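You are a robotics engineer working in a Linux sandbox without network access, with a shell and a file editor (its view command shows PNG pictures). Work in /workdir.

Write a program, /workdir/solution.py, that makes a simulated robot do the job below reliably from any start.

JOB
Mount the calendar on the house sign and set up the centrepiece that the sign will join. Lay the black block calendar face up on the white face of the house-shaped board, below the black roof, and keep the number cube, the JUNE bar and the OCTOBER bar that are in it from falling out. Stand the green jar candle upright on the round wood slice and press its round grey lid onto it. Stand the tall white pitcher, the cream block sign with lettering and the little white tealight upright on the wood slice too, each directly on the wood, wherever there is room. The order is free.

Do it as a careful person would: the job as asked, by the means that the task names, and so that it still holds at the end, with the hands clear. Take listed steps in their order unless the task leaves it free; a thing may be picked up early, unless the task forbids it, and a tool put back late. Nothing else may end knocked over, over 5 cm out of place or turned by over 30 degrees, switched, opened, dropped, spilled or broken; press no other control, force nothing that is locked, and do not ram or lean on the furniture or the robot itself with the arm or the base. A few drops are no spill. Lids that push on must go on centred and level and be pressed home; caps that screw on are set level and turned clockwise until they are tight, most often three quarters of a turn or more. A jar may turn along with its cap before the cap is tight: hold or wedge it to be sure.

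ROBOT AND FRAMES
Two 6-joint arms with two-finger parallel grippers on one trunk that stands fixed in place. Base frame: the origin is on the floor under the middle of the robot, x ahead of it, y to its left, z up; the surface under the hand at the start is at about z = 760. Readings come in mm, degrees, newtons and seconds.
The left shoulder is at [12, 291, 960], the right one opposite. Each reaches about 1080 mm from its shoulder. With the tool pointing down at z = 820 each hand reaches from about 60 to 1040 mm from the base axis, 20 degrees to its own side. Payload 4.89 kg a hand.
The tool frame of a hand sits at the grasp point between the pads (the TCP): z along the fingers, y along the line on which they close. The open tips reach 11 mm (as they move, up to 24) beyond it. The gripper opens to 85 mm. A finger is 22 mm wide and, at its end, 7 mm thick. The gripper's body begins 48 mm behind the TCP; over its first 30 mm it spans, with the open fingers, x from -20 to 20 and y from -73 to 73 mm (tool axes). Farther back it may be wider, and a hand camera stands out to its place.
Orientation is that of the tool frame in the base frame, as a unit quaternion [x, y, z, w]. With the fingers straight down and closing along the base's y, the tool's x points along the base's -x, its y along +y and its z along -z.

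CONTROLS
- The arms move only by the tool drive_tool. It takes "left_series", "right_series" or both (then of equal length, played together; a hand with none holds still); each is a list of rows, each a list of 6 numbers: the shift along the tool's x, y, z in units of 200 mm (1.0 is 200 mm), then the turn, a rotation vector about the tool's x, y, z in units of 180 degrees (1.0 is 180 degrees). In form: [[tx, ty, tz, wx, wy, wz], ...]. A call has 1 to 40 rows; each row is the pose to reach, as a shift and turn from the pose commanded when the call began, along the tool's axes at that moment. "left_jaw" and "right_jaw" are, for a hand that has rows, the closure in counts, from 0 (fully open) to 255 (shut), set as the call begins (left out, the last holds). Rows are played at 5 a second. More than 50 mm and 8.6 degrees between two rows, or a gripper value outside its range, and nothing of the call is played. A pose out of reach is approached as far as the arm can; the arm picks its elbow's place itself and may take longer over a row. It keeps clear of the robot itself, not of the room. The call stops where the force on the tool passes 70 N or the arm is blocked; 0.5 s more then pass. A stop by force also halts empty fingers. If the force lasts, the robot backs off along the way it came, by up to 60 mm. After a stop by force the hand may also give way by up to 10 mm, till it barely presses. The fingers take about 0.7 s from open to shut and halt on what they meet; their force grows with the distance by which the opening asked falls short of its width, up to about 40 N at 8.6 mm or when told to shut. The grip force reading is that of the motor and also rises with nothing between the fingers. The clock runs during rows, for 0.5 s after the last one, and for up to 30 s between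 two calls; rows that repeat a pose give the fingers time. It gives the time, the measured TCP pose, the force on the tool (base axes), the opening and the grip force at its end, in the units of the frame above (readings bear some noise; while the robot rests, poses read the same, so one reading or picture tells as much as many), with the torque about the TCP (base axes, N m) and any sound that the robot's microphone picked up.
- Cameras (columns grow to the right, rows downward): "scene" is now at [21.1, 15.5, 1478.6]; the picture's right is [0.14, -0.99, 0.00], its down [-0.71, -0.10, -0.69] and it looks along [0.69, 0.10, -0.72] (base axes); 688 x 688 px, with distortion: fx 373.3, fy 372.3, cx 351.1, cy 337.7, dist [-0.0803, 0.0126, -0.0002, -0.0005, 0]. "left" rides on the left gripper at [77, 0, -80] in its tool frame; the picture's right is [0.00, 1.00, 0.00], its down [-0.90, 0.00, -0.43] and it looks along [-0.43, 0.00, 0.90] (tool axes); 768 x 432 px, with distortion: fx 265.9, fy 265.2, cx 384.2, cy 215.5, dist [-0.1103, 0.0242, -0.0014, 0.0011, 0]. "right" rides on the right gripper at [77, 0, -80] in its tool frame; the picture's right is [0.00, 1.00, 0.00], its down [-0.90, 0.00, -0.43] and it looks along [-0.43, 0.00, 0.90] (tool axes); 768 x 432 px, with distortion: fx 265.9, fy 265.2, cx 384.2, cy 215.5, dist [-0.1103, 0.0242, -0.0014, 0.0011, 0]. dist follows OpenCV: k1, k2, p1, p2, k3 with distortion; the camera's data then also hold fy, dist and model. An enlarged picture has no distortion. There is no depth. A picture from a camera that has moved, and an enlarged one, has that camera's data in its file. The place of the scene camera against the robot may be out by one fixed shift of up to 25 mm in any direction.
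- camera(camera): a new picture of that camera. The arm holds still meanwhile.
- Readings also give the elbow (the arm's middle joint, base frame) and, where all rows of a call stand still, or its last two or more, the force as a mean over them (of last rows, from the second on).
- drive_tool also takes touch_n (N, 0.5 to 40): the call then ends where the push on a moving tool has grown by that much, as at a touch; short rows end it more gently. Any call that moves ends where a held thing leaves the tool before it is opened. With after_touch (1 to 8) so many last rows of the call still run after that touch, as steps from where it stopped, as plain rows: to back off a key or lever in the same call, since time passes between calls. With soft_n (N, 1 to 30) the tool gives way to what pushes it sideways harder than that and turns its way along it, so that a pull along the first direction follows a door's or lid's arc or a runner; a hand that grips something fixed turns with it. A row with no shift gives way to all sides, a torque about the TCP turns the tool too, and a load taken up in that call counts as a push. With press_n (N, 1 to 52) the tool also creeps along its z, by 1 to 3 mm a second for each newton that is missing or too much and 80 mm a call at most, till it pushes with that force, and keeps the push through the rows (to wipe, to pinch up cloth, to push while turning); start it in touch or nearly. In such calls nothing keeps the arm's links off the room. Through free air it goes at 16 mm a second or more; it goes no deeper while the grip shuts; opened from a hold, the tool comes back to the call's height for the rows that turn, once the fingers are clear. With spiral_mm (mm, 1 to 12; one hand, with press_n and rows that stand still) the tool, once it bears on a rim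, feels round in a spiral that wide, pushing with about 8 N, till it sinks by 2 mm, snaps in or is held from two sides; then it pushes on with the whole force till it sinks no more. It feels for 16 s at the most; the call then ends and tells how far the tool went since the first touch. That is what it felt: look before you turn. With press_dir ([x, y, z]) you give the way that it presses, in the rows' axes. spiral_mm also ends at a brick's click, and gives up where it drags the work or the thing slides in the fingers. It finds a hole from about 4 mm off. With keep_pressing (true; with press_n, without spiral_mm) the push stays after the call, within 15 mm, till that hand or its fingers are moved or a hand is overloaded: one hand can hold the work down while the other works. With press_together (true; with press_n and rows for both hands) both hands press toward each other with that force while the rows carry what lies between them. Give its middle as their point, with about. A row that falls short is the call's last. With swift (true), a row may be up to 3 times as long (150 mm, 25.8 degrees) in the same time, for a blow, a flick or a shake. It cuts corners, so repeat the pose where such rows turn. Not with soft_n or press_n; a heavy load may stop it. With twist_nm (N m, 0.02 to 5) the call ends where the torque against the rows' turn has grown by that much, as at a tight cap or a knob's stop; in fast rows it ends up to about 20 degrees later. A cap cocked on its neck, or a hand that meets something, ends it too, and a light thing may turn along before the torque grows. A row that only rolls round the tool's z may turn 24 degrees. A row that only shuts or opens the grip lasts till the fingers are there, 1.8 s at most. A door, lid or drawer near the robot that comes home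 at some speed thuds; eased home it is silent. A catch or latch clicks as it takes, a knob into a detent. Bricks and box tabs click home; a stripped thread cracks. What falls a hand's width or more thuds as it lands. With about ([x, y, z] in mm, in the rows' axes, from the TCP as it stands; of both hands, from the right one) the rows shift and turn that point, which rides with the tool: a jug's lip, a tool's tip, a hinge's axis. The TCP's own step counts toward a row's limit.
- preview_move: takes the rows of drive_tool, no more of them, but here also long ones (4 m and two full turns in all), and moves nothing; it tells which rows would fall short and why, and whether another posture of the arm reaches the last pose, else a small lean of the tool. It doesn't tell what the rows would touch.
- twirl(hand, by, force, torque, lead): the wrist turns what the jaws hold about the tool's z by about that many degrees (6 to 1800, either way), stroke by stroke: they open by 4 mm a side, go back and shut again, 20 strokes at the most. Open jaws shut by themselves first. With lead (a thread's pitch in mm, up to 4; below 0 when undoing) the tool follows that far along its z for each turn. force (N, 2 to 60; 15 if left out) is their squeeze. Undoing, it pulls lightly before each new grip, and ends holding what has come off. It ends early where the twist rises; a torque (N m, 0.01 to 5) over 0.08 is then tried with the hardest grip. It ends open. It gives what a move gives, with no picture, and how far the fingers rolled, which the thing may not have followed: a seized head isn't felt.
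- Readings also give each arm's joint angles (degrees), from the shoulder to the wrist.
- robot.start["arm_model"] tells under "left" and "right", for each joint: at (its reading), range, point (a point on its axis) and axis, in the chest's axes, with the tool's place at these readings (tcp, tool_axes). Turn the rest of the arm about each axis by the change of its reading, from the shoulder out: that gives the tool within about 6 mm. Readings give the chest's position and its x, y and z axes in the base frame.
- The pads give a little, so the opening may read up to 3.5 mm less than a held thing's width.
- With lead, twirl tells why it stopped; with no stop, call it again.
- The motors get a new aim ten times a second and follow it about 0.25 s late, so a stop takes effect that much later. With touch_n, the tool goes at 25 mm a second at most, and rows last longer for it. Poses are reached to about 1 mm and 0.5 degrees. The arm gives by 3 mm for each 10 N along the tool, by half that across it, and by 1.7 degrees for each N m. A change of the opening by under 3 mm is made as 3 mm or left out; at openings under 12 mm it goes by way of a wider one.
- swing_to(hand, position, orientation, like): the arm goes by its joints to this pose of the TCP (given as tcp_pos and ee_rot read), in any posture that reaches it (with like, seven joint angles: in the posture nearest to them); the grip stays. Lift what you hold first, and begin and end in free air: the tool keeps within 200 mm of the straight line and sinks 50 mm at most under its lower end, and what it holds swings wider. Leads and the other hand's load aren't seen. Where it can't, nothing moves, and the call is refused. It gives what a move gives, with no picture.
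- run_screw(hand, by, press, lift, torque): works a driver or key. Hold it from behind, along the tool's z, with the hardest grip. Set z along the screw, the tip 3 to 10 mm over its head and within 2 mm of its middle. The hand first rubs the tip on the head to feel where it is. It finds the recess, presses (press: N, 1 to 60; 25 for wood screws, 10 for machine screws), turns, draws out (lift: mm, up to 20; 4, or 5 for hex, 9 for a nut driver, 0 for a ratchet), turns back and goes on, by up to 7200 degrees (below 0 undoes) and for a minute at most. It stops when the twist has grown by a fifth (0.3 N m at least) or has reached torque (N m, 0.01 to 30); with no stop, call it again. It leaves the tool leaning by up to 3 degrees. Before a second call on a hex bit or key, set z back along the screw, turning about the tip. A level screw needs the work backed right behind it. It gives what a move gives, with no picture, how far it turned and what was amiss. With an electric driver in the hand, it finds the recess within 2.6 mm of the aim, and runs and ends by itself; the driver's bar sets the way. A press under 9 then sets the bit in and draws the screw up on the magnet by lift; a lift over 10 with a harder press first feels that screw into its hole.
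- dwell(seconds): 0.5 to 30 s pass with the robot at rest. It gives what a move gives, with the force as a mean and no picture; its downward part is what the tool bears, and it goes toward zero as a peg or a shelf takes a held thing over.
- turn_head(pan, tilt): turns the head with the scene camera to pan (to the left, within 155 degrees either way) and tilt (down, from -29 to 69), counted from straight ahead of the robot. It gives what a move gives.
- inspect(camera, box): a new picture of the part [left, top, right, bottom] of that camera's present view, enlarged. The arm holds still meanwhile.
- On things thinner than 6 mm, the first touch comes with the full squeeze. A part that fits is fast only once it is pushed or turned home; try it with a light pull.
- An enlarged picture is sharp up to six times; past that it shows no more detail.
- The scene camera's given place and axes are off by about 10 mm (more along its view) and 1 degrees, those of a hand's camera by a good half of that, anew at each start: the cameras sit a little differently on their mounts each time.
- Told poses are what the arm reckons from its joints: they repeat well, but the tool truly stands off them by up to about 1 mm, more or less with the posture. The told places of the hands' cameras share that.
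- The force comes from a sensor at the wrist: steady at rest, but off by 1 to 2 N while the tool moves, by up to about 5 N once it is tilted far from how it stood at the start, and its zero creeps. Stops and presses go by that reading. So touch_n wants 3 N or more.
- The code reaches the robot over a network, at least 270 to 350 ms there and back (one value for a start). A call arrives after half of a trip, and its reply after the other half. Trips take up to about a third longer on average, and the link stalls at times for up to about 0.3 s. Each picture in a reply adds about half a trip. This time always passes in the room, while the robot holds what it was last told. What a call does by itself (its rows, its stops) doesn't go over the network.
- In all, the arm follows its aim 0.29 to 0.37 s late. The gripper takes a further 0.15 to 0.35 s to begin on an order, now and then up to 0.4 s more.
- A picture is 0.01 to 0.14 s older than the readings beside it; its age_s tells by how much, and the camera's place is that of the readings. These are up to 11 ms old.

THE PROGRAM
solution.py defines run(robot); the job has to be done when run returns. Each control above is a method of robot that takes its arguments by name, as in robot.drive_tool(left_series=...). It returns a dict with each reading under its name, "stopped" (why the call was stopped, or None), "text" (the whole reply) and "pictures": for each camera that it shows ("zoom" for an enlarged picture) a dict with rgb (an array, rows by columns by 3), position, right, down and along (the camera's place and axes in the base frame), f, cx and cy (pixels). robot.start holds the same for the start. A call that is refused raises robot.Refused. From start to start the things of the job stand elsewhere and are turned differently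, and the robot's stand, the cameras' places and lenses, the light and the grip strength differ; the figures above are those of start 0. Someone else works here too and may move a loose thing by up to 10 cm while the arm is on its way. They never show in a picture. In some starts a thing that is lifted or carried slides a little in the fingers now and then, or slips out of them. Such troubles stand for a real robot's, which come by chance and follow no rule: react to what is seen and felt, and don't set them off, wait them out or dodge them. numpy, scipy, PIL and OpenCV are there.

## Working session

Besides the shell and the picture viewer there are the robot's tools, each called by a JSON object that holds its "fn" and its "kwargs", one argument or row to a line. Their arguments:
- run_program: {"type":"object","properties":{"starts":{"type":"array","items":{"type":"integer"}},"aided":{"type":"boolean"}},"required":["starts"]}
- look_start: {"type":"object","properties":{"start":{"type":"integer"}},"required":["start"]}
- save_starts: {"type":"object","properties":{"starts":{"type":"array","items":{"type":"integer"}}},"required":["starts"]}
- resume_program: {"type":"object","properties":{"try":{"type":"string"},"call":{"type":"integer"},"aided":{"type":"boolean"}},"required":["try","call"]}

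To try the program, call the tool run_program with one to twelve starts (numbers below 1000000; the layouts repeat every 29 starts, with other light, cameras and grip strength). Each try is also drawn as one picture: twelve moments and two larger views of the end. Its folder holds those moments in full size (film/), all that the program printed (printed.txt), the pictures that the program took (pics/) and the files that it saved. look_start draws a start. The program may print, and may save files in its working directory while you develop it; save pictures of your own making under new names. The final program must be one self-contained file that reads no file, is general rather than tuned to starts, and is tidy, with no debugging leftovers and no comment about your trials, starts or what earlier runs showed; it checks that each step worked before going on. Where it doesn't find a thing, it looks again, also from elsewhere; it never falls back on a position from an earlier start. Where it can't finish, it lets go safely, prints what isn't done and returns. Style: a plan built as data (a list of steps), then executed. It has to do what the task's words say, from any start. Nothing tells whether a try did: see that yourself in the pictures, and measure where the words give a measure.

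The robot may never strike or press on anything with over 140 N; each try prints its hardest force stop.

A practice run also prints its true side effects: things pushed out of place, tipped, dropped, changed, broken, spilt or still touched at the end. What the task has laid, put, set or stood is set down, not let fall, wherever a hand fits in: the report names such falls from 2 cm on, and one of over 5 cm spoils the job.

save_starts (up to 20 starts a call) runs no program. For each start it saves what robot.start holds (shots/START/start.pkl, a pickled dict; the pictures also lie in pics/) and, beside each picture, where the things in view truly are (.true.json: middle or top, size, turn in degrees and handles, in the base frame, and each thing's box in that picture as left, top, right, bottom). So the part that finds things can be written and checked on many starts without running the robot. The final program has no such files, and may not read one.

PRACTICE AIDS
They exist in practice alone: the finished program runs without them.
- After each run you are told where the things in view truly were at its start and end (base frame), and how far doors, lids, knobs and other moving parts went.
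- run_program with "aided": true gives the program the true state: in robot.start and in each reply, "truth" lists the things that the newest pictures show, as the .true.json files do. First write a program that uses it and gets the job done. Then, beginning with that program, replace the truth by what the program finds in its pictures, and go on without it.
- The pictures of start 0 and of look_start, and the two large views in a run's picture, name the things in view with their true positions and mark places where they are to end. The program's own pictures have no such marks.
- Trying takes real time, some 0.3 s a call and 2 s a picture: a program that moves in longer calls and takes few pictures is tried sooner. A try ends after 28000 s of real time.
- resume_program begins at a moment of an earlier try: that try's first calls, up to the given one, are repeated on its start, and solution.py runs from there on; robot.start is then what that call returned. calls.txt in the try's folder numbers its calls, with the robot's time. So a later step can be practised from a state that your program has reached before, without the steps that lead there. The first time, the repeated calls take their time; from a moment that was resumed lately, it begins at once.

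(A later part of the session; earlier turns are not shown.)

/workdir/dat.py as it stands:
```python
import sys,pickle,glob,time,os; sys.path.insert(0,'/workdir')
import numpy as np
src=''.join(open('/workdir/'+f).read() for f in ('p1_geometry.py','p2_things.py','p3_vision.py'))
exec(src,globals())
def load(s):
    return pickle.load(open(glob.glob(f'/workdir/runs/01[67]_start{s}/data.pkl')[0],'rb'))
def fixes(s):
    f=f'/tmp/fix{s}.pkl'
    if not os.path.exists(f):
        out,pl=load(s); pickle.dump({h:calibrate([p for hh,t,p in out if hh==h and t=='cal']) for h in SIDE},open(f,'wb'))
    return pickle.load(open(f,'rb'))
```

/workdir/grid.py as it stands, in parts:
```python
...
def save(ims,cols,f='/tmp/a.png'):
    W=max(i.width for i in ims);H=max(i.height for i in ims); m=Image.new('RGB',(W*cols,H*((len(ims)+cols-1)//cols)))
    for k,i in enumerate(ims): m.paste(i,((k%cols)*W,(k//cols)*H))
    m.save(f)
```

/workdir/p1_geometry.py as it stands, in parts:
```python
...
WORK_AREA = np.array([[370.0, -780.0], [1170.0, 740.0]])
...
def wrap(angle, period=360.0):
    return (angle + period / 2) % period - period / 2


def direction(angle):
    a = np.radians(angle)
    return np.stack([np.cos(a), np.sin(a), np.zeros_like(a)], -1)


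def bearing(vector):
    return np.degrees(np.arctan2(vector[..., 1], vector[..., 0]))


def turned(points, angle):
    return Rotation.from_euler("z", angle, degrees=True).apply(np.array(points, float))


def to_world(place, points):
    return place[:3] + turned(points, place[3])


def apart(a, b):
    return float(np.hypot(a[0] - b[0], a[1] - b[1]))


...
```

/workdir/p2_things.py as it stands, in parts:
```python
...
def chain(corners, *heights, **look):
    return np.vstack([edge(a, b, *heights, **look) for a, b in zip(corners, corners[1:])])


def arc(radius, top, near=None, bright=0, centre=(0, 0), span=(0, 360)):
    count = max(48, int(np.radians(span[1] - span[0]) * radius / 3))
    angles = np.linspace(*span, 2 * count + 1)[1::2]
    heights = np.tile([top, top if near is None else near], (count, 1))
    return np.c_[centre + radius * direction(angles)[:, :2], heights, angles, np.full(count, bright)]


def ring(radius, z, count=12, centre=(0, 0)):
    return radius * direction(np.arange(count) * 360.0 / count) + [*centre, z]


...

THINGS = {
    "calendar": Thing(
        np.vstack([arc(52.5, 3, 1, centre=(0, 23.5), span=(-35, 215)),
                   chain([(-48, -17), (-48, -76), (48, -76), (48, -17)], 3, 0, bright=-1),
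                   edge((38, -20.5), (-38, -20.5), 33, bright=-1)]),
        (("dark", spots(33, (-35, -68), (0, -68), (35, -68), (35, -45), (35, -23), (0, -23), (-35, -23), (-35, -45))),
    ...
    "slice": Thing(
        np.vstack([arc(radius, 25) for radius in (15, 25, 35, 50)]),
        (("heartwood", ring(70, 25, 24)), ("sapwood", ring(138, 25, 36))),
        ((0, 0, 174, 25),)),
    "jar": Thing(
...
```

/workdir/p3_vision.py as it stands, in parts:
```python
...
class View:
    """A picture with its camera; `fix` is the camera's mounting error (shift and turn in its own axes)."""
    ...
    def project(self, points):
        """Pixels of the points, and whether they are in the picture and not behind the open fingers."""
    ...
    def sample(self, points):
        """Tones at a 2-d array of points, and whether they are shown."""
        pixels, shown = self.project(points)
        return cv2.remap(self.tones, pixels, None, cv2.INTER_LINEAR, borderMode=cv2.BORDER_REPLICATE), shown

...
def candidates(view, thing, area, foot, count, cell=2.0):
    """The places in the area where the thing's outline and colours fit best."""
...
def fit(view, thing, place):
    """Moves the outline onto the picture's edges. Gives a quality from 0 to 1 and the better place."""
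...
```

```bash
cd /workdir; cat > /tmp/t2.py <<'E'
from dat import *
np.set_printoptions(precision=2,suppress=True,linewidth=200)
# close looks: candidates in +-120 area
for s in range(12):
    out,pl=load(s); F=fixes(s); row=[]; t0=time.time()
    for h,t,p in out:
        if t in THINGS:
            v=View(p,F[h]); area=pl[t][:2]+np.array([[-130,-130],[130,130]])
            c=[(sc,*fit(v,THINGS[t],pp)) for sc,pp in candidates(v,THINGS[t],area,760,4)]
            good=[(sc,q) for sc,q,pp in c if apart(pp,pl[t])<4 and (not THINGS[t].period or abs(wrap(pp[3]-pl[t][3],THINGS[t].period))<6)]
            bad=[(sc,q) for sc,q,pp in c if (sc,q) not in good]
            g=max(good or [(0,0)]); b=(max([x[0] for x in bad]or[0]),max([x[1] for x in bad]or[0]))
            row.append(f'{t[:4]} {g[0]:.2f}/{b[0]:.2f} q{g[1]:.2f}/{b[1]:.2f}')
    print(s,' | '.join(row),round(time.time()-t0,1))
E
python3 /tmp/t2.py; cat > /tmp/t3.py <<'E'
from dat import *
np.set_printoptions(precision=2,suppress=True,linewidth=200)
for s in range(12):
    out,pl=load(s); row=[]; t0=time.time()
    V=[View(p,on_hand=False) for h,t,p in out if h=='scene']
    for t in THINGS:
        c=sorted([x for v in V for x in candidates(v,THINGS[t],WORK_AREA,760,4,cell=3.0)],key=lambda x:-x[0])
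        good=[(sc,pp) for sc,pp in c if apart(pp,pl[t])<55]
        bad=[sc for sc,pp in c if apart(pp,pl[t])>=55]
        g=good[0] if good else (0,pl[t])
        d=g[1]-pl[t]
        row.append(f'{t[:4]} {g[0]:.2f}/{max(bad or [0]):.2f} {d[0]:.0f},{d[1]:.0f}')
    print(s,' | '.join(row),round(time.time()-t0,1))
E
python3 /tmp/t3.py
```

```text
0 slic 0.00/0.68 q0.00/0.99 | cale 0.68/0.33 q0.80/0.49 | pitc 0.69/0.46 q0.98/0.60 | hous 0.72/0.37 q0.82/0.43 | teal 0.78/0.45 q0.81/0.85 | jar 0.91/0.27 q1.00/0.34 | lid 0.68/0.34 q1.00/0.81 | sign 0.76/0.51 q1.00/0.81 0.8
1 slic 0.00/0.69 q0.00/1.00 | cale 0.65/0.33 q0.91/0.64 | pitc 0.66/0.40 q0.96/0.61 | hous 0.74/0.23 q0.94/0.22 | teal 0.85/0.49 q0.94/0.83 | jar 0.93/0.25 q1.00/0.26 | lid 0.77/0.39 q0.98/0.72 | sign 0.69/0.47 q1.00/0.68 0.8
2 slic 0.00/0.66 q0.00/0.98 | cale 0.65/0.33 q0.97/0.57 | pitc 0.70/0.48 q0.99/0.64 | hous 0.74/0.28 q0.81/0.43 | teal 0.82/0.48 q0.92/0.77 | jar 0.93/0.20 q1.00/0.19 | lid 0.80/0.43 q1.00/0.74 | sign 0.73/0.49 q1.00/0.73 0.8
3 slic 0.00/0.65 q0.00/0.99 | cale 0.59/0.32 q0.92/0.58 | pitc 0.70/0.49 q1.00/0.92 | hous 0.72/0.27 q0.82/0.30 | teal 0.82/0.50 q1.00/0.85 | jar 0.93/0.25 q1.00/0.25 | lid 0.79/0.49 q0.97/0.74 | sign 0.71/0.47 q1.00/0.77 0.8
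4 slic 0.00/0.64 q0.00/0.99 | cale 0.66/0.43 q0.84/0.74 | pitc 0.73/0.35 q1.00/0.73 | hous 0.77/0.30 q0.82/0.35 | teal 0.83/0.44 q0.98/0.71 | jar 0.94/0.24 q1.00/0.24 | lid 0.76/0.43 q0.99/0.70 | sign 0.72/0.48 q1.00/0.71 0.8
5 slic 0.00/0.61 q0.00/0.99 | cale 0.67/0.34 q0.87/0.56 | pitc 0.64/0.45 q0.97/0.93 | hous 0.76/0.38 q0.77/0.50 | teal 0.78/0.49 q0.94/0.85 | jar 0.93/0.20 q1.00/0.26 | lid 0.72/0.34 q0.98/0.77 | sign 0.66/0.45 q0.99/0.80 0.7
6 slic 0.00/0.63 q0.00/1.00 | cale 0.51/0.32 q0.88/0.70 | pitc 0.69/0.40 q1.00/0.78 | hous 0.74/0.39 q0.97/0.52 | teal 0.81/0.49 q0.92/0.96 | jar 0.94/0.24 q1.00/0.31 | lid 0.71/0.36 q0.99/0.87 | sign 0.72/0.48 q1.00/0.79 0.7
7 slic 0.00/0.64 q0.00/0.99 | cale 0.65/0.39 q0.88/0.68 | pitc 0.72/0.38 q1.00/0.61 | hous 0.74/0.27 q0.81/0.31 | teal 0.84/0.45 q0.92/0.69 | jar 0.93/0.23 q1.00/0.25 | lid 0.75/0.41 q1.00/0.68 | sign 0.72/0.49 q1.00/0.71 0.7
8 slic 0.00/0.64 q0.00/0.99 | cale 0.65/0.39 q0.87/0.56 | pitc 0.64/0.39 q0.97/0.64 | hous 0.70/0.38 q0.82/0.49 | teal 0.80/0.36 q0.98/0.90 | jar 0.92/0.25 q1.00/0.31 | lid 0.71/0.36 q0.98/0.90 | sign 0.70/0.47 q1.00/0.81 0.8
9 slic 0.00/0.68 q0.00/0.98 | cale 0.71/0.39 q0.77/0.56 | pitc 0.74/0.48 q1.00/0.61 | hous 0.75/0.24 q0.94/0.23 | teal 0.82/0.54 q0.92/0.75 | jar 0.93/0.22 q1.00/0.20 | lid 0.78/0.45 q1.00/0.70 | sign 0.76/0.49 q1.00/0.65 0.7
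10 slic 0.00/0.67 q0.00/0.98 | cale 0.70/0.36 q0.89/0.71 | pitc 0.76/0.42 q1.00/0.54 | hous 0.73/0.30 q0.96/0.55 | teal 0.85/0.46 q0.96/0.71 | jar 0.94/0.25 q1.00/0.23 | lid 0.77/0.44 q1.00/0.73 | sign 0.72/0.54 q1.00/0.66 0.7
11 slic 0.00/0.64 q0.00/0.99 | cale 0.57/0.41 q0.87/0.73 | pitc 0.69/0.43 q0.99/0.59 | hous 0.74/0.37 q0.84/0.45 | teal 0.81/0.57 q0.92/0.67 | jar 0.94/0.21 q1.00/0.19 | lid 0.69/0.35 q0.98/0.69 | sign 0.78/0.52 q1.00/0.69 0.7
0 cale 0.45/0.23 -11,11 | hous 0.79/0.32 -1,2 | slic 0.72/0.00 -4,-3 | jar 0.82/0.27 -4,-7 | lid 0.65/0.63 -11,-10 | sign 0.70/0.63 -3,-12 | teal 0.72/0.62 -6,0 | pitc 0.72/0.59 -5,37 7.9
1 cale 0.54/0.28 -28,17 | hous 0.75/0.27 -30,15 | slic 0.70/0.00 -18,1 | jar 0.80/0.26 -21,9 | lid 0.69/0.59 -19,6 | sign 0.66/0.44 -15,8 | teal 0.70/0.59 -23,11 | pitc 0.73/0.55 -16,24 8.1
2 cale 0.47/0.26 9,-1 | hous 0.77/0.29 11,-2 | slic 0.69/0.00 14,-4 | jar 0.90/0.23 6,3 | lid 0.69/0.60 7,4 | sign 0.72/0.60 3,-4 | teal 0.72/0.67 7,2 | pitc 0.57/0.54 15,10 8.1
3 cale 0.50/0.29 -20,-9 | hous 0.80/0.30 -22,-8 | slic 0.73/0.00 -16,-16 | jar 0.90/0.30 -22,-8 | lid 0.74/0.63 -23,-8 | sign 0.75/0.53 -27,-10 | teal 0.66/0.61 -25,-11 | pitc 0.75/0.60 -4,10 8.0
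4 cale 0.51/0.28 -14,11 | hous 0.74/0.29 -13,10 | slic 0.70/0.00 -10,2 | jar 0.86/0.28 -13,9 | lid 0.69/0.58 -14,10 | sign 0.73/0.42 -14,6 | teal 0.61/0.64 -17,9 | pitc 0.72/0.55 -5,25 8.1
5 cale 0.54/0.27 3,-27 | hous 0.78/0.30 4,-26 | slic 0.70/0.00 13,-31 | jar 0.84/0.22 7,-23 | lid 0.66/0.64 6,-23 | sign 0.66/0.38 8,-25 | teal 0.72/0.69 7,-23 | pitc 0.64/0.58 13,-18 8.2
6 cale 0.49/0.23 -13,12 | hous 0.77/0.28 -15,14 | slic 0.70/0.00 -3,-3 | jar 0.75/0.25 -9,5 | lid 0.73/0.59 -7,5 | sign 0.72/0.41 -10,10 | teal 0.72/0.62 -12,11 | pitc 0.66/0.61 2,13 8.2
7 cale 0.52/0.26 -9,-42 | hous 0.81/0.32 -7,-39 | slic 0.71/0.30 2,-41 | jar 0.88/0.27 -7,-33 | lid 0.72/0.64 -5,-30 | sign 0.69/0.62 -10,-31 | teal 0.64/0.59 -7,-38 | pitc 0.67/0.56 4,-33 8.3
8 cale 0.49/0.22 9,10 | hous 0.69/0.30 19,5 | slic 0.69/0.00 13,3 | jar 0.84/0.23 7,1 | lid 0.63/0.58 3,2 | sign 0.67/0.36 0,-7 | teal 0.73/0.54 2,-3 | pitc 0.65/0.54 18,30 8.3
9 cale 0.47/0.27 14,-10 | hous 0.73/0.29 23,-17 | slic 0.71/0.00 20,-22 | jar 0.80/0.11 14,-24 | lid 0.68/0.61 13,-23 | sign 0.71/0.49 14,-29 | teal 0.74/0.60 18,-21 | pitc 0.72/0.58 27,8 8.4
10 cale 0.56/0.27 31,14 | hous 0.73/0.30 33,9 | slic 0.72/0.00 30,4 | jar 0.86/0.30 24,6 | lid 0.66/0.58 23,9 | sign 0.67/0.61 20,4 | teal 0.63/0.57 26,8 | pitc 0.72/0.62 37,39 8.4
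11 cale 0.32/0.27 16,-10 | hous 0.82/0.30 14,-12 | slic 0.72/0.00 14,-14 | jar 0.84/0.26 5,-7 | lid 0.73/0.61 7,-3 | sign 0.76/0.57 3,-6 | teal 0.71/0.69 8,-10 | pitc 0.58/0.61 21,3 8.5
```

```bash
cd /workdir; cat > /tmp/t4.py <<'E'
from dat import *
from PIL import Image
s=int(sys.argv[1]); out,pl=load(s)
ims=[Image.fromarray(p['rgb']).resize((600,340)) for h,t,p in out if t in THINGS]
m=Image.new('RGB',(1800,1020))
for k,i in enumerate(ims): m.paste(i,(600*(k%3),340*(k//3)))
m.save('/tmp/m.png')
E
python3 /tmp/t4.py 6
```

```text
(no output)
```

View /tmp/m.png

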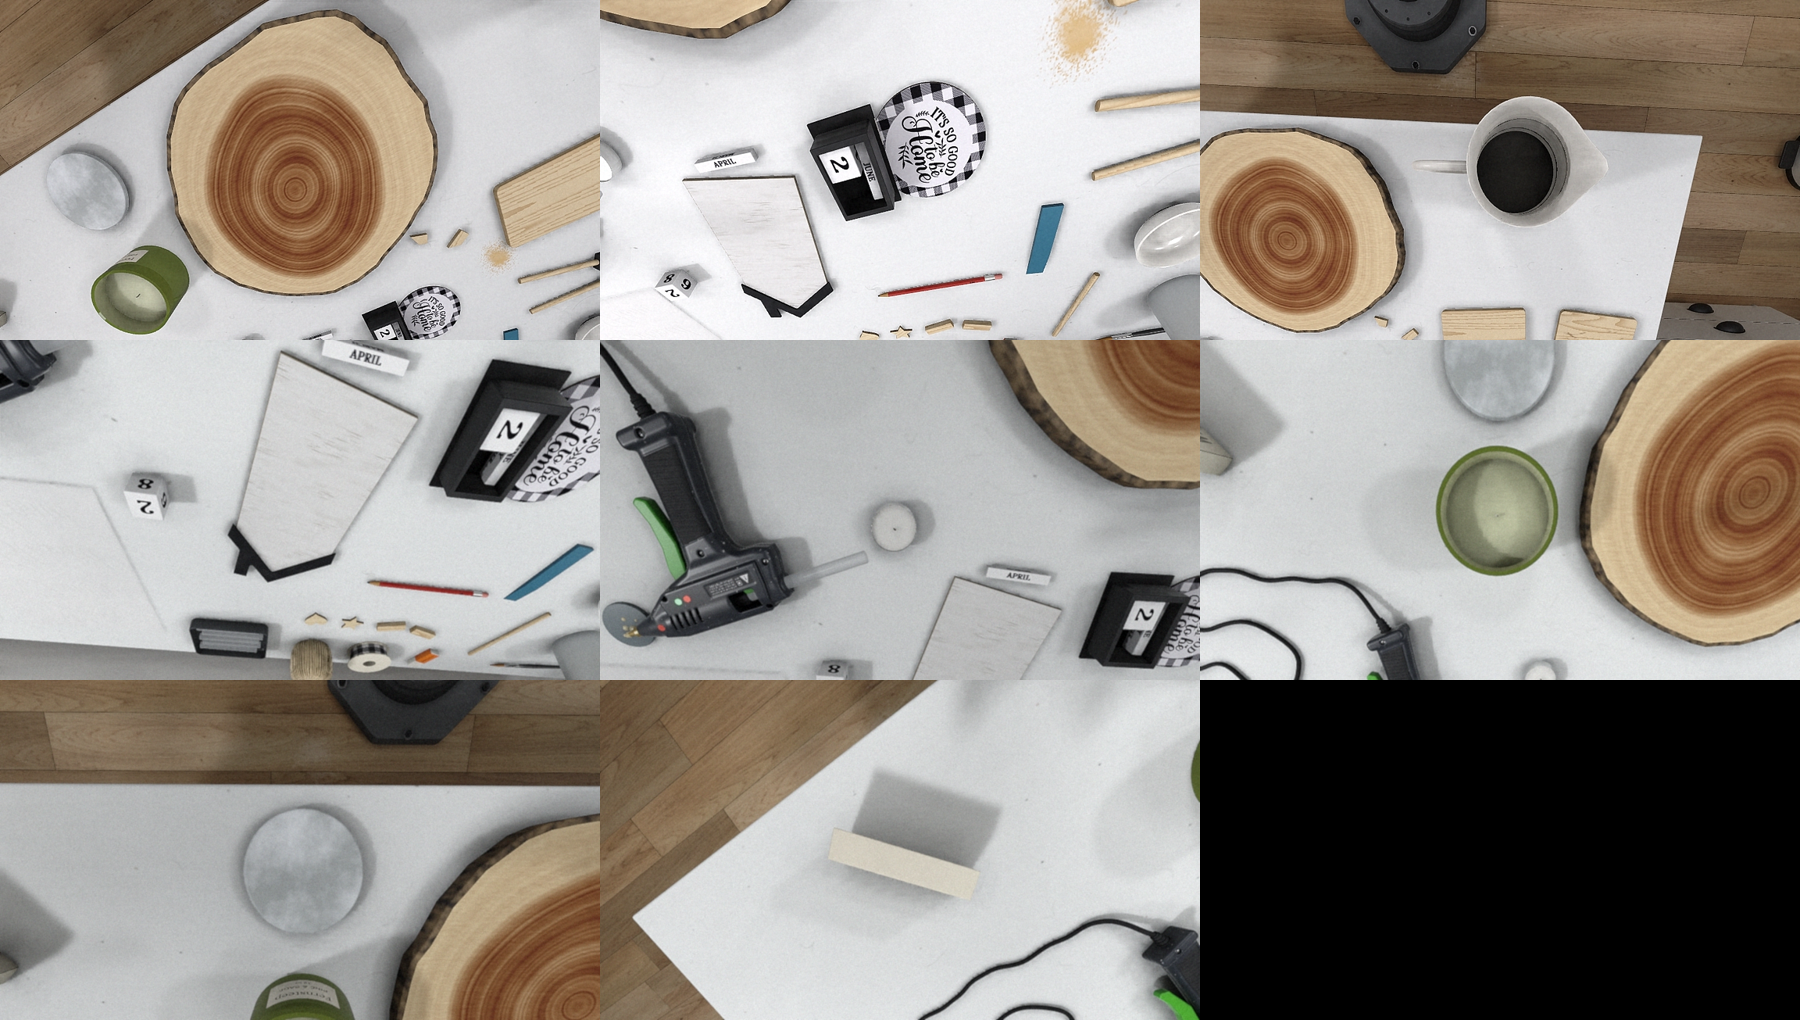

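```bash
cd /workdir; cat > /tmp/t5.py <<'E'
from dat import *
np.set_printoptions(precision=2,suppress=True,linewidth=220)
R=[]
ang=np.arange(0,360,2.5); rs=np.arange(125,190,0.5)
for s in range(12):
    out,pl=load(s); F=fixes(s)
    for h,t,p in out:
        if t=='slice':
            v=View(p,F[h]); P=pl[t]
            pts=to_world(P,(direction(ang)[:,None]*rs[None,:,None]+[0,0,25]).reshape(-1,3)).reshape(len(ang),len(rs),3)
            T,sh=v.sample(pts); g=np.gradient(T[...,0],axis=1); R.append(np.where(sh.all(1),rs[g.argmin(1)],np.nan))
            c=candidates(v,THINGS['slice'],P[:2]+np.array([[-50,-50],[50,50]]),760,1)[0][1]; print(turned(fit(v,THINGS['slice'],c)[1][:3]-P[:3],-P[3]),end=' ')
R=np.array(R); m=np.nanmedian(R,0); print(); print(m); print(np.nanstd(R,0).round(1))
P=(direction(ang)*m[:,None])[:,:2]
a=cv2.approxPolyDP(P.astype(np.float32)[:,None],0.9,True)[:,0]; print(len(a)); print(np.c_[bearing(a)%360,np.hypot(*a.T)].round(1).tolist())
for n in (24,30,36,40,48):
    best=min((np.abs(np.interp(ang,np.arange(n)*360/n+o,np.interp(np.arange(n)*360/n+o,ang,m,period=360),period=360)-m).mean(),o) for o in np.arange(0,360/n,.5)); print(n,best)
E
python3 /tmp/t5.py; cat > /tmp/t6.py <<'E'
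from dat import *
np.set_printoptions(precision=2,suppress=True,linewidth=220)
S={}
for s in range(12):
    out,pl=load(s); F=fixes(s)
    for h,t,p in out:
        if h=='scene': continue
        v=View(p,F[h])
        for n,th in THINGS.items():
            for k,(c,pts) in enumerate(th.colours):
                T,sh=v.sample(to_world(pl[n],pts)[None])
                if sh.all(): S.setdefault((n,c,'close' if t==n else 'other'),[]).append(T[0])
for k in sorted(S):
    a=np.concatenate(S[k]); print(k,len(S[k]),*[np.percentile(a[:,i],[2,15,50,85,98]) for i in range(3)])
E
python3 /tmp/t6.py
```

```text
[9.14 2.59 0.  ] [9.02 4.04 0.  ] [9.32 4.36 0.  ] [9.12 4.69 0.  ] [9.59 4.74 0.  ] [8.95 3.36 0.  ] [6.96 2.61 0.  ] [8.74 4.68 0.  ] [8.86 4.14 0.  ] [9.03 3.97 0.  ] [8.97 4.29 0.  ] [11.09  4.21  0.  ] 
[166.   167.25 168.   169.5  169.75 171.   171.   171.5  171.5  169.75 169.   168.75 168.5  168.5  166.75 165.25 164.75 164.5  164.25 163.   162.5  161.5  161.25 161.5  161.   160.5  160.5  159.75 160.25 160.5  161.25
 162.   162.5  163.   162.5  161.5  160.5  160.5  160.75 160.5  159.   158.5  157.75 157.75 157.   155.5  154.   153.   153.5  153.5  153.75 154.5  155.25 156.   156.5  157.   157.   158.25 160.75 163.   164.   164.75
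 165.5  166.5  167.5  167.5  168.   168.25 168.5  168.5  167.5  166.   165.   165.5  166.75 166.5  165.   163.5  162.5  162.   161.5  163.   164.   165.   166.5  167.   166.5  167.   167.5  168.5  169.25 169.5  169.5
 169.   167.   165.5  164.   162.   187.5  184.   181.   178.5  176.5  174.5  173.   172.   171.   170.75 170.5  170.5  171.   171.5  173.   174.5  176.5  178.5  181.25 184.25 173.5  161.   161.5  162.5  161.5  161.75
 161.5  161.5  162.5  161.25 160.75 160.5  160.5  161.25 160.25 159.75 159.25 159.   159.5  161.   163.   164.75 165.   165.   165.5  165.5 ]
[ 0.6  0.6  0.5  0.8  0.7  0.7  0.8  0.7  0.9  0.9  0.8  0.7  0.8  0.9  0.8  0.9  0.9  0.9  0.8  0.7  0.8  0.8  0.9  1.1  0.8  0.9  0.9  1.   0.8  0.8  1.   0.9  1.   0.8  0.8  0.9  0.9  0.7  0.9  0.9  0.8  0.8  0.8
  0.8  0.7  0.7  0.7  0.8  0.6  0.7  0.7  0.7  0.7  0.7  0.6  0.7  0.8  0.6  0.7  0.7  0.6  0.7  0.6  0.5  0.6  0.6  0.6  0.6  0.5  0.6  0.5  0.6  0.6  0.6  0.7  0.6  0.6  0.5  0.5  0.5  0.7  0.6  0.6  0.6  0.7  0.6
  0.5  0.7  0.6  0.7  0.5  0.5  0.5  0.5  0.4  0.4  0.4  0.3 10.6  1.9  9.4  2.1  7.7  1.9  1.9  1.9  6.5  1.9  1.9  2.   2.   2.2  2.1  2.   2.2  2.3  2.3  2.5 13.4  7.9  0.7  0.6  0.6  0.6  0.6  0.6  0.5  0.5  0.5
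  0.6  0.6  0.6  0.7  0.6  0.6  0.6  0.5  0.5  0.6  0.6  0.5  0.8  0.5  0.7]
38
[[7.5, 169.5], [12.5, 171.0], [20.0, 171.5], [32.5, 168.5], [45.0, 164.1999969482422], [57.5, 161.5], [65.0, 160.5], [77.5, 162.0], [82.5, 163.0], [97.5, 160.5], [110.0, 157.0], [117.5, 153.0], [132.5, 156.0], [142.5, 158.1999969482422], [147.5, 163.0], [152.5, 164.8000030517578], [160.0, 167.5], [167.5, 168.1999969482422], [172.5, 168.5], [180.0, 165.0], [185.0, 166.8000030517578], [187.5, 166.5], [200.0, 161.5], [210.0, 166.5], [222.5, 168.5], [227.5, 169.5], [232.5, 169.0], [242.5, 162.0], [245.0, 187.5], [292.5, 184.1999969482422], [295.0, 173.5], [297.5, 161.0], [302.5, 162.5], [315.0, 162.5], [327.5, 161.1999969482422], [340.0, 159.5], [347.5, 164.8000030517578], [355.0, 165.5]]
24 (np.float64(1.1836342592592597), np.float64(4.5))
30 (np.float64(0.9612991898148144), np.float64(0.5))
36 (np.float64(0.6614583333333334), np.float64(0.0))
40 (np.float64(0.6953125000000002), np.float64(4.5))
48 (np.float64(0.45775462962962976), np.float64(0.0))
('calendar', 'dark', 'close') 12 [-1.69 -1.41 -1.32 -1.22 -0.98] [-0.02 -0.01  0.    0.01  0.02] [-0.03 -0.02 -0.01 -0.01  0.01]
('calendar', 'dark', 'other') 100 [-1.64 -1.41 -1.3  -1.01 -0.51] [-0.03 -0.01 -0.    0.01  0.02] [-0.04 -0.03 -0.02 -0.01  0.01]
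('calendar', 'pale', 'close') 12 [-0.4  -0.04 -0.    0.01  0.01] [0.01 0.01 0.01 0.02 0.02] [-0.02 -0.02 -0.02 -0.02 -0.01]
('calendar', 'pale', 'other') 112 [-0.35 -0.1   0.    0.02  0.04] [0.01 0.01 0.01 0.01 0.02] [-0.03 -0.02 -0.02 -0.02 -0.01]
('house', 'dark', 'close') 12 [-1.68 -1.64 -1.61 -1.56 -1.54] [-0.03 -0.02 -0.01  0.01  0.01] [-0.07 -0.06 -0.04 -0.04 -0.03]
('house', 'dark', 'other') 58 [-1.65 -1.62 -1.57 -1.52 -1.47] [-0.03 -0.02 -0.01  0.01  0.03] [-0.08 -0.06 -0.05 -0.03 -0.02]
('house', 'pale', 'close') 12 [-0.1  -0.08 -0.06 -0.05 -0.04] [0.   0.01 0.01 0.01 0.01] [0.   0.01 0.01 0.01 0.02]
('house', 'pale', 'other') 72 [-0.09 -0.07 -0.04 -0.03 -0.01] [0.   0.01 0.01 0.01 0.02] [0.   0.01 0.01 0.01 0.02]
('jar', 'green', 'close') 12 [-0.99 -0.95 -0.92 -0.88 -0.83] [-0.13 -0.13 -0.12 -0.11 -0.1 ] [0.47 0.56 0.64 0.68 0.7 ]
('jar', 'green', 'other') 53 [-1.01 -0.93 -0.85 -0.72 -0.29] [-0.13 -0.11 -0.09 -0.07 -0.03] [0.13 0.4  0.55 0.62 0.69]
('lid', 'grey', 'close') 12 [-0.22 -0.18 -0.1  -0.01  0.04] [-0.02 -0.02 -0.01 -0.01 -0.  ] [-0.02 -0.02 -0.01 -0.01 -0.01]
('lid', 'grey', 'other') 80 [-0.33 -0.27 -0.18 -0.09 -0.03] [-0.02 -0.02 -0.01 -0.01 -0.01] [-0.02 -0.02 -0.01 -0.01 -0.  ]
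('pitcher', 'pale', 'close') 12 [-0.42 -0.31 -0.23 -0.17 -0.11] [0.01 0.01 0.02 0.02 0.03] [0.03 0.04 0.04 0.05 0.05]
('sign', 'cream', 'close') 12 [-0.1  -0.09 -0.08 -0.06 -0.02] [0.03 0.03 0.03 0.04 0.04] [0.08 0.08 0.09 0.09 0.09]
('sign', 'cream', 'other') 10 [-0.11 -0.09 -0.06 -0.01  0.02] [0.03 0.03 0.03 0.04 0.04] [0.08 0.08 0.08 0.09 0.09]
('slice', 'heartwood', 'close') 12 [-1.05 -0.97 -0.86 -0.68 -0.46] [0.24 0.33 0.4  0.48 0.53] [0.42 0.55 0.62 0.65 0.68]
('slice', 'heartwood', 'other') 119 [-1.08 -0.98 -0.87 -0.7  -0.48] [0.24 0.33 0.4  0.47 0.53] [0.42 0.55 0.62 0.65 0.67]
('slice', 'sapwood', 'close') 12 [-0.26 -0.21 -0.18 -0.14 -0.11] [0.11 0.11 0.12 0.12 0.13] [0.25 0.25 0.26 0.27 0.28]
('slice', 'sapwood', 'other') 70 [-0.3  -0.24 -0.19 -0.16 -0.13] [0.1  0.11 0.12 0.12 0.13] [0.25 0.25 0.26 0.27 0.28]
('tealight', 'pale', 'close') 12 [-0.08 -0.03 -0.02  0.    0.01] [0.01 0.01 0.01 0.01 0.02] [0.02 0.02 0.02 0.02 0.02]
('tealight', 'pale', 'other') 124 [-0.06 -0.02  0.    0.03  0.07] [0.   0.01 0.01 0.01 0.02] [0.01 0.02 0.02 0.02 0.03]
```

```bash
cd /workdir; cat > /tmp/t5.py <<'E'
from dat import *
np.set_printoptions(precision=2,suppress=True,linewidth=220)
R=[]
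ang=np.arange(0,360,10); rs=np.arange(135,190,0.5)
for s in range(12):
    out,pl=load(s); F=fixes(s)
    for h,t,p in out:
        if t=='slice':
            v=View(p,F[h]); P=pl[t]
            pts=to_world(P,(direction(ang)[:,None]*rs[None,:,None]+[0,0,25]).reshape(-1,3)).reshape(len(ang),len(rs),3)
            T,sh=v.sample(pts); R.append(np.where(sh.all(1),rs[(T[...,0]<-0.62).argmax(1)],np.nan))
R=np.array(R); m=np.nanmedian(R,0); print(np.rint(m).astype(int).tolist()); print(np.nanstd(R,0).round(1))
E
python3 /tmp/t5.py
```

```text
[166, 170, 172, 169, 165, 163, 162, 161, 164, 162, 135, 158, 154, 156, 158, 164, 168, 168, 166, 166, 162, 167, 168, 170, 164, 160, 157, 153, 154, 158, 162, 162, 162, 161, 160, 166]
[ 8.7  1.   0.9  0.7  0.9  0.8  0.9  1.   0.9 13.   0.   8.9  0.8  0.7  0.6  0.7  0.7  0.5  0.6  0.6  0.6  0.6  0.6  0.5  0.4  0.4  0.4  0.6  0.7  0.6  0.6  0.6  0.5  0.6  0.5  0.9]
```

```bash
cd /workdir; python3 - <<'E'
s=open('p2_things.py').read()
s=s.replace('''        np.vstack([arc(radius, 25) for radius in (15, 25, 35, 50)]),
        (("heartwood", ring(70, 25, 24)), ("sapwood", ring(138, 25, 36))),
        ((0, 0, 174, 25),)),''','''        chain([SLICE_RIM[k % 36] * direction(10.0 * k)[:2] for k in range(37)], 25, bright=1),
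        (("heartwood", ring(70, 25, 24)), ("sapwood", ring(138, 25, 36))),
        ((0, 0, 174, 25),), 360),''')
s=s.replace('''THINGS = {''','''SLICE_RIM = (166, 170, 172, 169, 165, 163, 161, 160, 163, 161, 159, 157, 154, 156, 158, 164, 168, 168,
             165, 165, 162, 166, 168, 169, 164, 160, 157, 153, 154, 158, 162, 162, 162, 161, 160, 165)
THINGS = {''')
open('p2_things.py','w').write(s)
E
cat > /tmp/t7.py <<'E'
from dat import *
np.set_printoptions(precision=2,suppress=True,linewidth=220)
names=sys.argv[1:] or list(THINGS)
G={n:[] for n in names}; B={n:[] for n in names}
for s in range(0,12):
    out,pl=load(s); F=fixes(s)
    for k,(h,t,p) in enumerate(out):
        if h=='scene' or (t=='cal' and (k+s)%3): continue
        v=View(p,F[h]); r=v.axes@np.array([0,-0.37,1.]); c=v.eye+r*(780-v.eye[2])/r[2]; d=v.eye[2]-760
        area=c[:2]+np.array([[-1,-1],[1,1]])*min(300,0.9*d)
        for n in names:
            th=THINGS[n]
            for sc,pp in candidates(v,th,area,760,3):
                q,pp=fit(v,th,pp); ok=apart(pp,pl[n])<5 and (not th.period or abs(wrap(pp[3]-pl[n][3],th.period))<6)
                rel=(pp-pl['slice'])[:2]
                (G if ok else B)[n].append((round(sc*q,2),round(sc,2),round(q,2),s,k,t,rel.round().tolist(),round(apart(pp,pl[n]))))
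for n in names:
    print(n,'close',np.percentile([g[0] for g in G[n] if g[5]==n],[0,50]),'other',len(G[n]),np.percentile([g[0] for g in G[n]],[0,10,25,50]))
    for b in sorted([b for b in B[n] if b[-1]>=25],reverse=True)[:5]: print('    ',b)
    for b in sorted([b for b in B[n] if b[-1]<25],reverse=True)[:2]: print('   near ',b)
E
time python3 /tmp/t7.py
```

```text
calendar close [0.45 0.56] other 51 [0.08 0.13 0.27 0.51]
     (0.31, 0.43, 0.74, 4, 11, 'calendar', [260.0, 142.0], 91)
     (0.29, 0.41, 0.71, 11, 11, 'calendar', [313.0, 199.0], 93)
     (0.26, 0.39, 0.68, 7, 11, 'calendar', [257.0, 153.0], 92)
     (0.25, 0.41, 0.62, 11, 4, 'cal', [313.0, 199.0], 93)
     (0.25, 0.4, 0.61, 4, 21, 'tealight', [258.0, 143.0], 93)
   near  (0.38, 0.44, 0.87, 9, 20, 'house', [320.0, 77.0], 14)
   near  (0.35, 0.43, 0.81, 10, 14, 'cal', [286.0, 99.0], 10)
house close [0.15 0.58] other 89 [0.03 0.27 0.31 0.42]
     (0.12, 0.26, 0.48, 6, 15, 'cal', [149.0, -248.0], 241)
     (0.11, 0.26, 0.44, 10, 5, 'cal', [137.0, -260.0], 259)
     (0.1, 0.23, 0.43, 11, 22, 'jar', [154.0, -520.0], 455)
     (0.1, 0.23, 0.42, 4, 5, 'cal', [139.0, -261.0], 257)
     (0.1, 0.16, 0.63, 6, 21, 'tealight', [139.0, -258.0], 256)
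   near  (0.26, 0.38, 0.68, 5, 11, 'calendar', [343.0, -116.0], 9)
   near  (0.22, 0.44, 0.5, 5, 4, 'cal', [346.0, -97.0], 10)
slice close [0.8  0.84] other 65 [0.04 0.21 0.4  0.79]
     (0.11, 0.56, 0.19, 1, 17, 'cal', [6.0, -31.0], 31)
     (0.08, 0.35, 0.23, 6, 12, 'pitcher', [1.0, 26.0], 26)
     (0.07, 0.35, 0.19, 9, 18, 'cal', [6.0, -30.0], 31)
     (0.06, 0.32, 0.2, 5, 13, 'cal', [14.0, -28.0], 32)
     (0.05, 0.37, 0.14, 6, 12, 'pitcher', [-13.0, 26.0], 29)
   near  (0.43, 0.66, 0.65, 8, 12, 'pitcher', [-0.0, 6.0], 6)
   near  (0.35, 0.68, 0.52, 9, 9, 'cal', [12.0, -6.0], 14)
jar close [0.92 0.93] other 63 [0.02 0.07 0.3  0.79]
     (0.2, 0.33, 0.59, 6, 10, 'slice', [21.0, -232.0], 29)
     (0.19, 0.34, 0.55, 7, 5, 'cal', [29.0, -229.0], 31)
     (0.18, 0.34, 0.52, 5, 24, 'sign', [7.0, -328.0], 26)
     (0.18, 0.32, 0.55, 3, 10, 'slice', [31.0, -234.0], 26)
     (0.18, 0.3, 0.58, 5, 10, 'slice', [22.0, -280.0], 29)
   near  (0.43, 0.6, 0.71, 10, 14, 'cal', [28.0, -247.0], 13)
   near  (0.42, 0.57, 0.74, 4, 5, 'cal', [42.0, -267.0], 14)
lid close [0.67 0.72] other 57 [0.2  0.36 0.53 0.61]
     (0.7, 0.76, 0.92, 8, 4, 'cal', [442.0, 347.0], 821)
     (0.6, 0.69, 0.87, 11, 11, 'calendar', [444.0, 349.0], 823)
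     (0.6, 0.67, 0.89, 7, 11, 'calendar', [444.0, 349.0], 824)
     (0.6, 0.61, 0.99, 5, 11, 'calendar', [440.0, 352.0], 823)
     (0.59, 0.69, 0.85, 2, 11, 'calendar', [446.0, 351.0], 826)
   near  (0.51, 0.56, 0.9, 5, 24, 'sign', [-109.0, -276.0], 16)
   near  (0.45, 0.53, 0.85, 4, 10, 'slice', [-113.0, -245.0], 15)
sign close [0.65 0.72] other 22 [0.1  0.18 0.62 0.69]
     (0.37, 0.5, 0.74, 11, 4, 'cal', [25.0, 350.0], 796)
     (0.37, 0.45, 0.82, 6, 6, 'cal', [-160.0, 348.0], 936)
     (0.37, 0.4, 0.93, 5, 16, 'cal', [-63.0, -418.0], 38)
     (0.36, 0.48, 0.76, 11, 4, 'cal', [25.0, 329.0], 775)
     (0.34, 0.49, 0.7, 4, 14, 'cal', [-75.0, -352.0], 27)
   near  (0.53, 0.56, 0.95, 11, 22, 'jar', [-41.0, -440.0], 8)
   near  (0.41, 0.51, 0.8, 0, 22, 'sign', [28.0, -397.0], 17)
tealight close [0.61 0.76] other 63 [0.46 0.68 0.74 0.77]
     (0.7, 0.7, 1.0, 11, 4, 'cal', [332.0, 162.0], 416)
     (0.69, 0.69, 1.0, 1, 8, 'cal', [318.0, 131.0], 377)
     (0.68, 0.68, 1.0, 5, 4, 'cal', [328.0, 145.0], 417)
     (0.67, 0.67, 1.0, 10, 5, 'cal', [253.0, 119.0], 347)
     (0.66, 0.66, 1.0, 10, 10, 'slice', [254.0, 119.0], 347)
   near  (0.46, 0.49, 0.94, 6, 21, 'tealight', [209.0, -192.0], 16)
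   near  (0.43, 0.56, 0.77, 11, 21, 'tealight', [158.0, -204.0], 14)
pitcher close [0.59 0.68] other 11 [0.59 0.6  0.64 0.68]
     (0.38, 0.44, 0.87, 5, 4, 'cal', [105.0, 206.0], 276)
     (0.35, 0.44, 0.78, 11, 4, 'cal', [76.0, 230.0], 112)
     (0.35, 0.43, 0.83, 5, 4, 'cal', [208.0, 6.0], 501)
     (0.34, 0.48, 0.7, 8, 4, 'cal', [105.0, 258.0], 152)
     (0.33, 0.39, 0.85, 7, 5, 'cal', [75.0, -59.0], 547)
   near  (0.65, 0.66, 0.99, 0, 11, 'pitcher', [-68.0, 446.0], 0)
   near  (0.43, 0.46, 0.93, 3, 12, 'pitcher', [-15.0, 489.0], 11)
real	5m57.657s
user	5m58.778s
sys	0m0.990s
```

```bash
cd /workdir; cat > /tmp/t8.py <<'E'
from dat import *
np.set_printoptions(precision=3,suppress=True,linewidth=220)
S={}
for s in range(12):
    out,pl=load(s); F=fixes(s)
    for h,t,p in out:
        v=View(p,F[h]) if h!='scene' else View(p,on_hand=False)
        if h=='scene':
            for n in ('lid','tealight','sign','pitcher'):
                c=candidates(v,THINGS[n],pl[n][:2]+np.array([[-50,-50],[50,50]]),760,1)
                if c and c[0][0]>.5:
                    T,sh=v.sample(to_world(c[0][1],THINGS[n].colours[0][1])[None]); S.setdefault('scene '+n,[]).append(T[0].mean(0))
            continue
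        for n,P in (('bowl',pl['slice']+[443,350,0,0]),('lid',pl['lid']),('table',pl['slice']+[-60,230,-14,0])):
            T,sh=v.sample(to_world(P,THINGS['lid'].colours[0][1])[None])
            if sh.all(): S.setdefault(n,[]).append(T[0].mean(0))
        if t=='pitcher':
            c=candidates(v,THINGS[t],pl[t][:2]+np.array([[-50,-50],[50,50]])+1,760,1)[0]; print(s,round(wrap(c[1][3]-pl[t][3])),fit(v,THINGS[t],c[1])[1]-pl[t],turned((fit(v,THINGS[t],c[1])[1]-pl[t])[:3],-pl[t][3]))
for k in sorted(S):
    a=np.array(S[k]); print(k,len(S[k]),*[np.percentile(a[:,i],[2,15,50,85,98]) for i in range(3)])
E
python3 /tmp/t8.py
```

```text
0 -10 [ -0.155  -0.158   0.    353.841] [-0.092 -0.202  0.   ]
1 -2 [-1.618 -0.491  0.     0.096] [-0.29   1.666  0.   ]
2 -2 [  1.111   1.188   0.    358.272] [0.815 1.408 0.   ]
3 1 [  0.771  -2.587   0.    361.081] [-0.588  2.634  0.   ]
4 3 [  1.105  -0.374   0.    360.502] [0.413 1.091 0.   ]
5 -4 [-3.03  -0.18   0.    -0.581] [-0.233  3.026  0.   ]
6 -1 [ -0.782  -1.122   0.    359.516] [0.802 1.108 0.   ]
7 0 [  1.701   1.265   0.    359.866] [-1.541  1.455  0.   ]
8 0 [  0.578  -1.064   0.    358.896] [1.064 0.578 0.   ]
9 -6 [-1.415 -1.506  0.    -1.321] [1.162 1.709 0.   ]
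10 0 [ -0.692   2.374   0.    360.299] [-1.463  1.994  0.   ]
11 4 [  0.807  -2.304   0.    361.35 ] [-0.767  2.318  0.   ]
bowl 11 [-0.289 -0.258 -0.24  -0.22  -0.198] [0.008 0.009 0.009 0.01  0.01 ] [0.022 0.023 0.025 0.026 0.028]
lid 92 [-0.246 -0.219 -0.167 -0.117 -0.078] [-0.014 -0.014 -0.013 -0.012 -0.012] [-0.016 -0.015 -0.014 -0.013 -0.012]
scene lid 24 [-0.187 -0.176 -0.146 -0.131 -0.109] [-0.015 -0.015 -0.014 -0.013 -0.012] [-0.017 -0.015 -0.014 -0.013 -0.013]
scene pitcher 12 [-0.233 -0.213 -0.191 -0.155 -0.123] [0.017 0.018 0.019 0.02  0.02 ] [0.038 0.038 0.041 0.043 0.044]
scene sign 14 [-0.054 -0.036 -0.02  -0.007  0.007] [0.023 0.028 0.032 0.033 0.034] [0.072 0.073 0.079 0.081 0.082]
scene tealight 23 [-0.039 -0.033 -0.014  0.005  0.014] [0.008 0.009 0.01  0.011 0.011] [0.018 0.019 0.02  0.022 0.025]
table 75 [-0.294 -0.129 -0.036  0.005  0.023] [-0.001 -0.001 -0.     0.002  0.006] [-0.001 -0.001  0.001  0.005  0.014]
```

```bash
cd /workdir; cat > /tmp/t9.py <<'E'
from dat import *
from PIL import Image
ims=[]
for s in (0,4,6,9):
    out,pl=load(s); F=fixes(s)
    for h,t,p in out:
        if t=='pitcher':
            v=View(p,F[h]); P=pl[t].copy(); P[:3]=to_world(P,[0,1.6,0])
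            xs=np.arange(-75,75,1/3); ys=np.arange(120,-80,-1/3)
            g=np.stack(np.meshgrid(xs,ys,[240.]),-1)[:,:,0]
            px,_=v.project(to_world(P,g.reshape(-1,3)).reshape(g.shape)); im=cv2.remap(p['rgb'],px,None,cv2.INTER_LINEAR)
            for y in range(-80,120,20): im[int((120-y)*3)-1,::6]=(255,0,0)
            for x in (-20,-10,0,10,20): im[::6,int((x+75)*3)]=(0,0,255)
            ims.append(im)
Image.fromarray(np.hstack(ims)).save('/tmp/m.png')
E
python3 /tmp/t9.py
```

```text
(no output)
```

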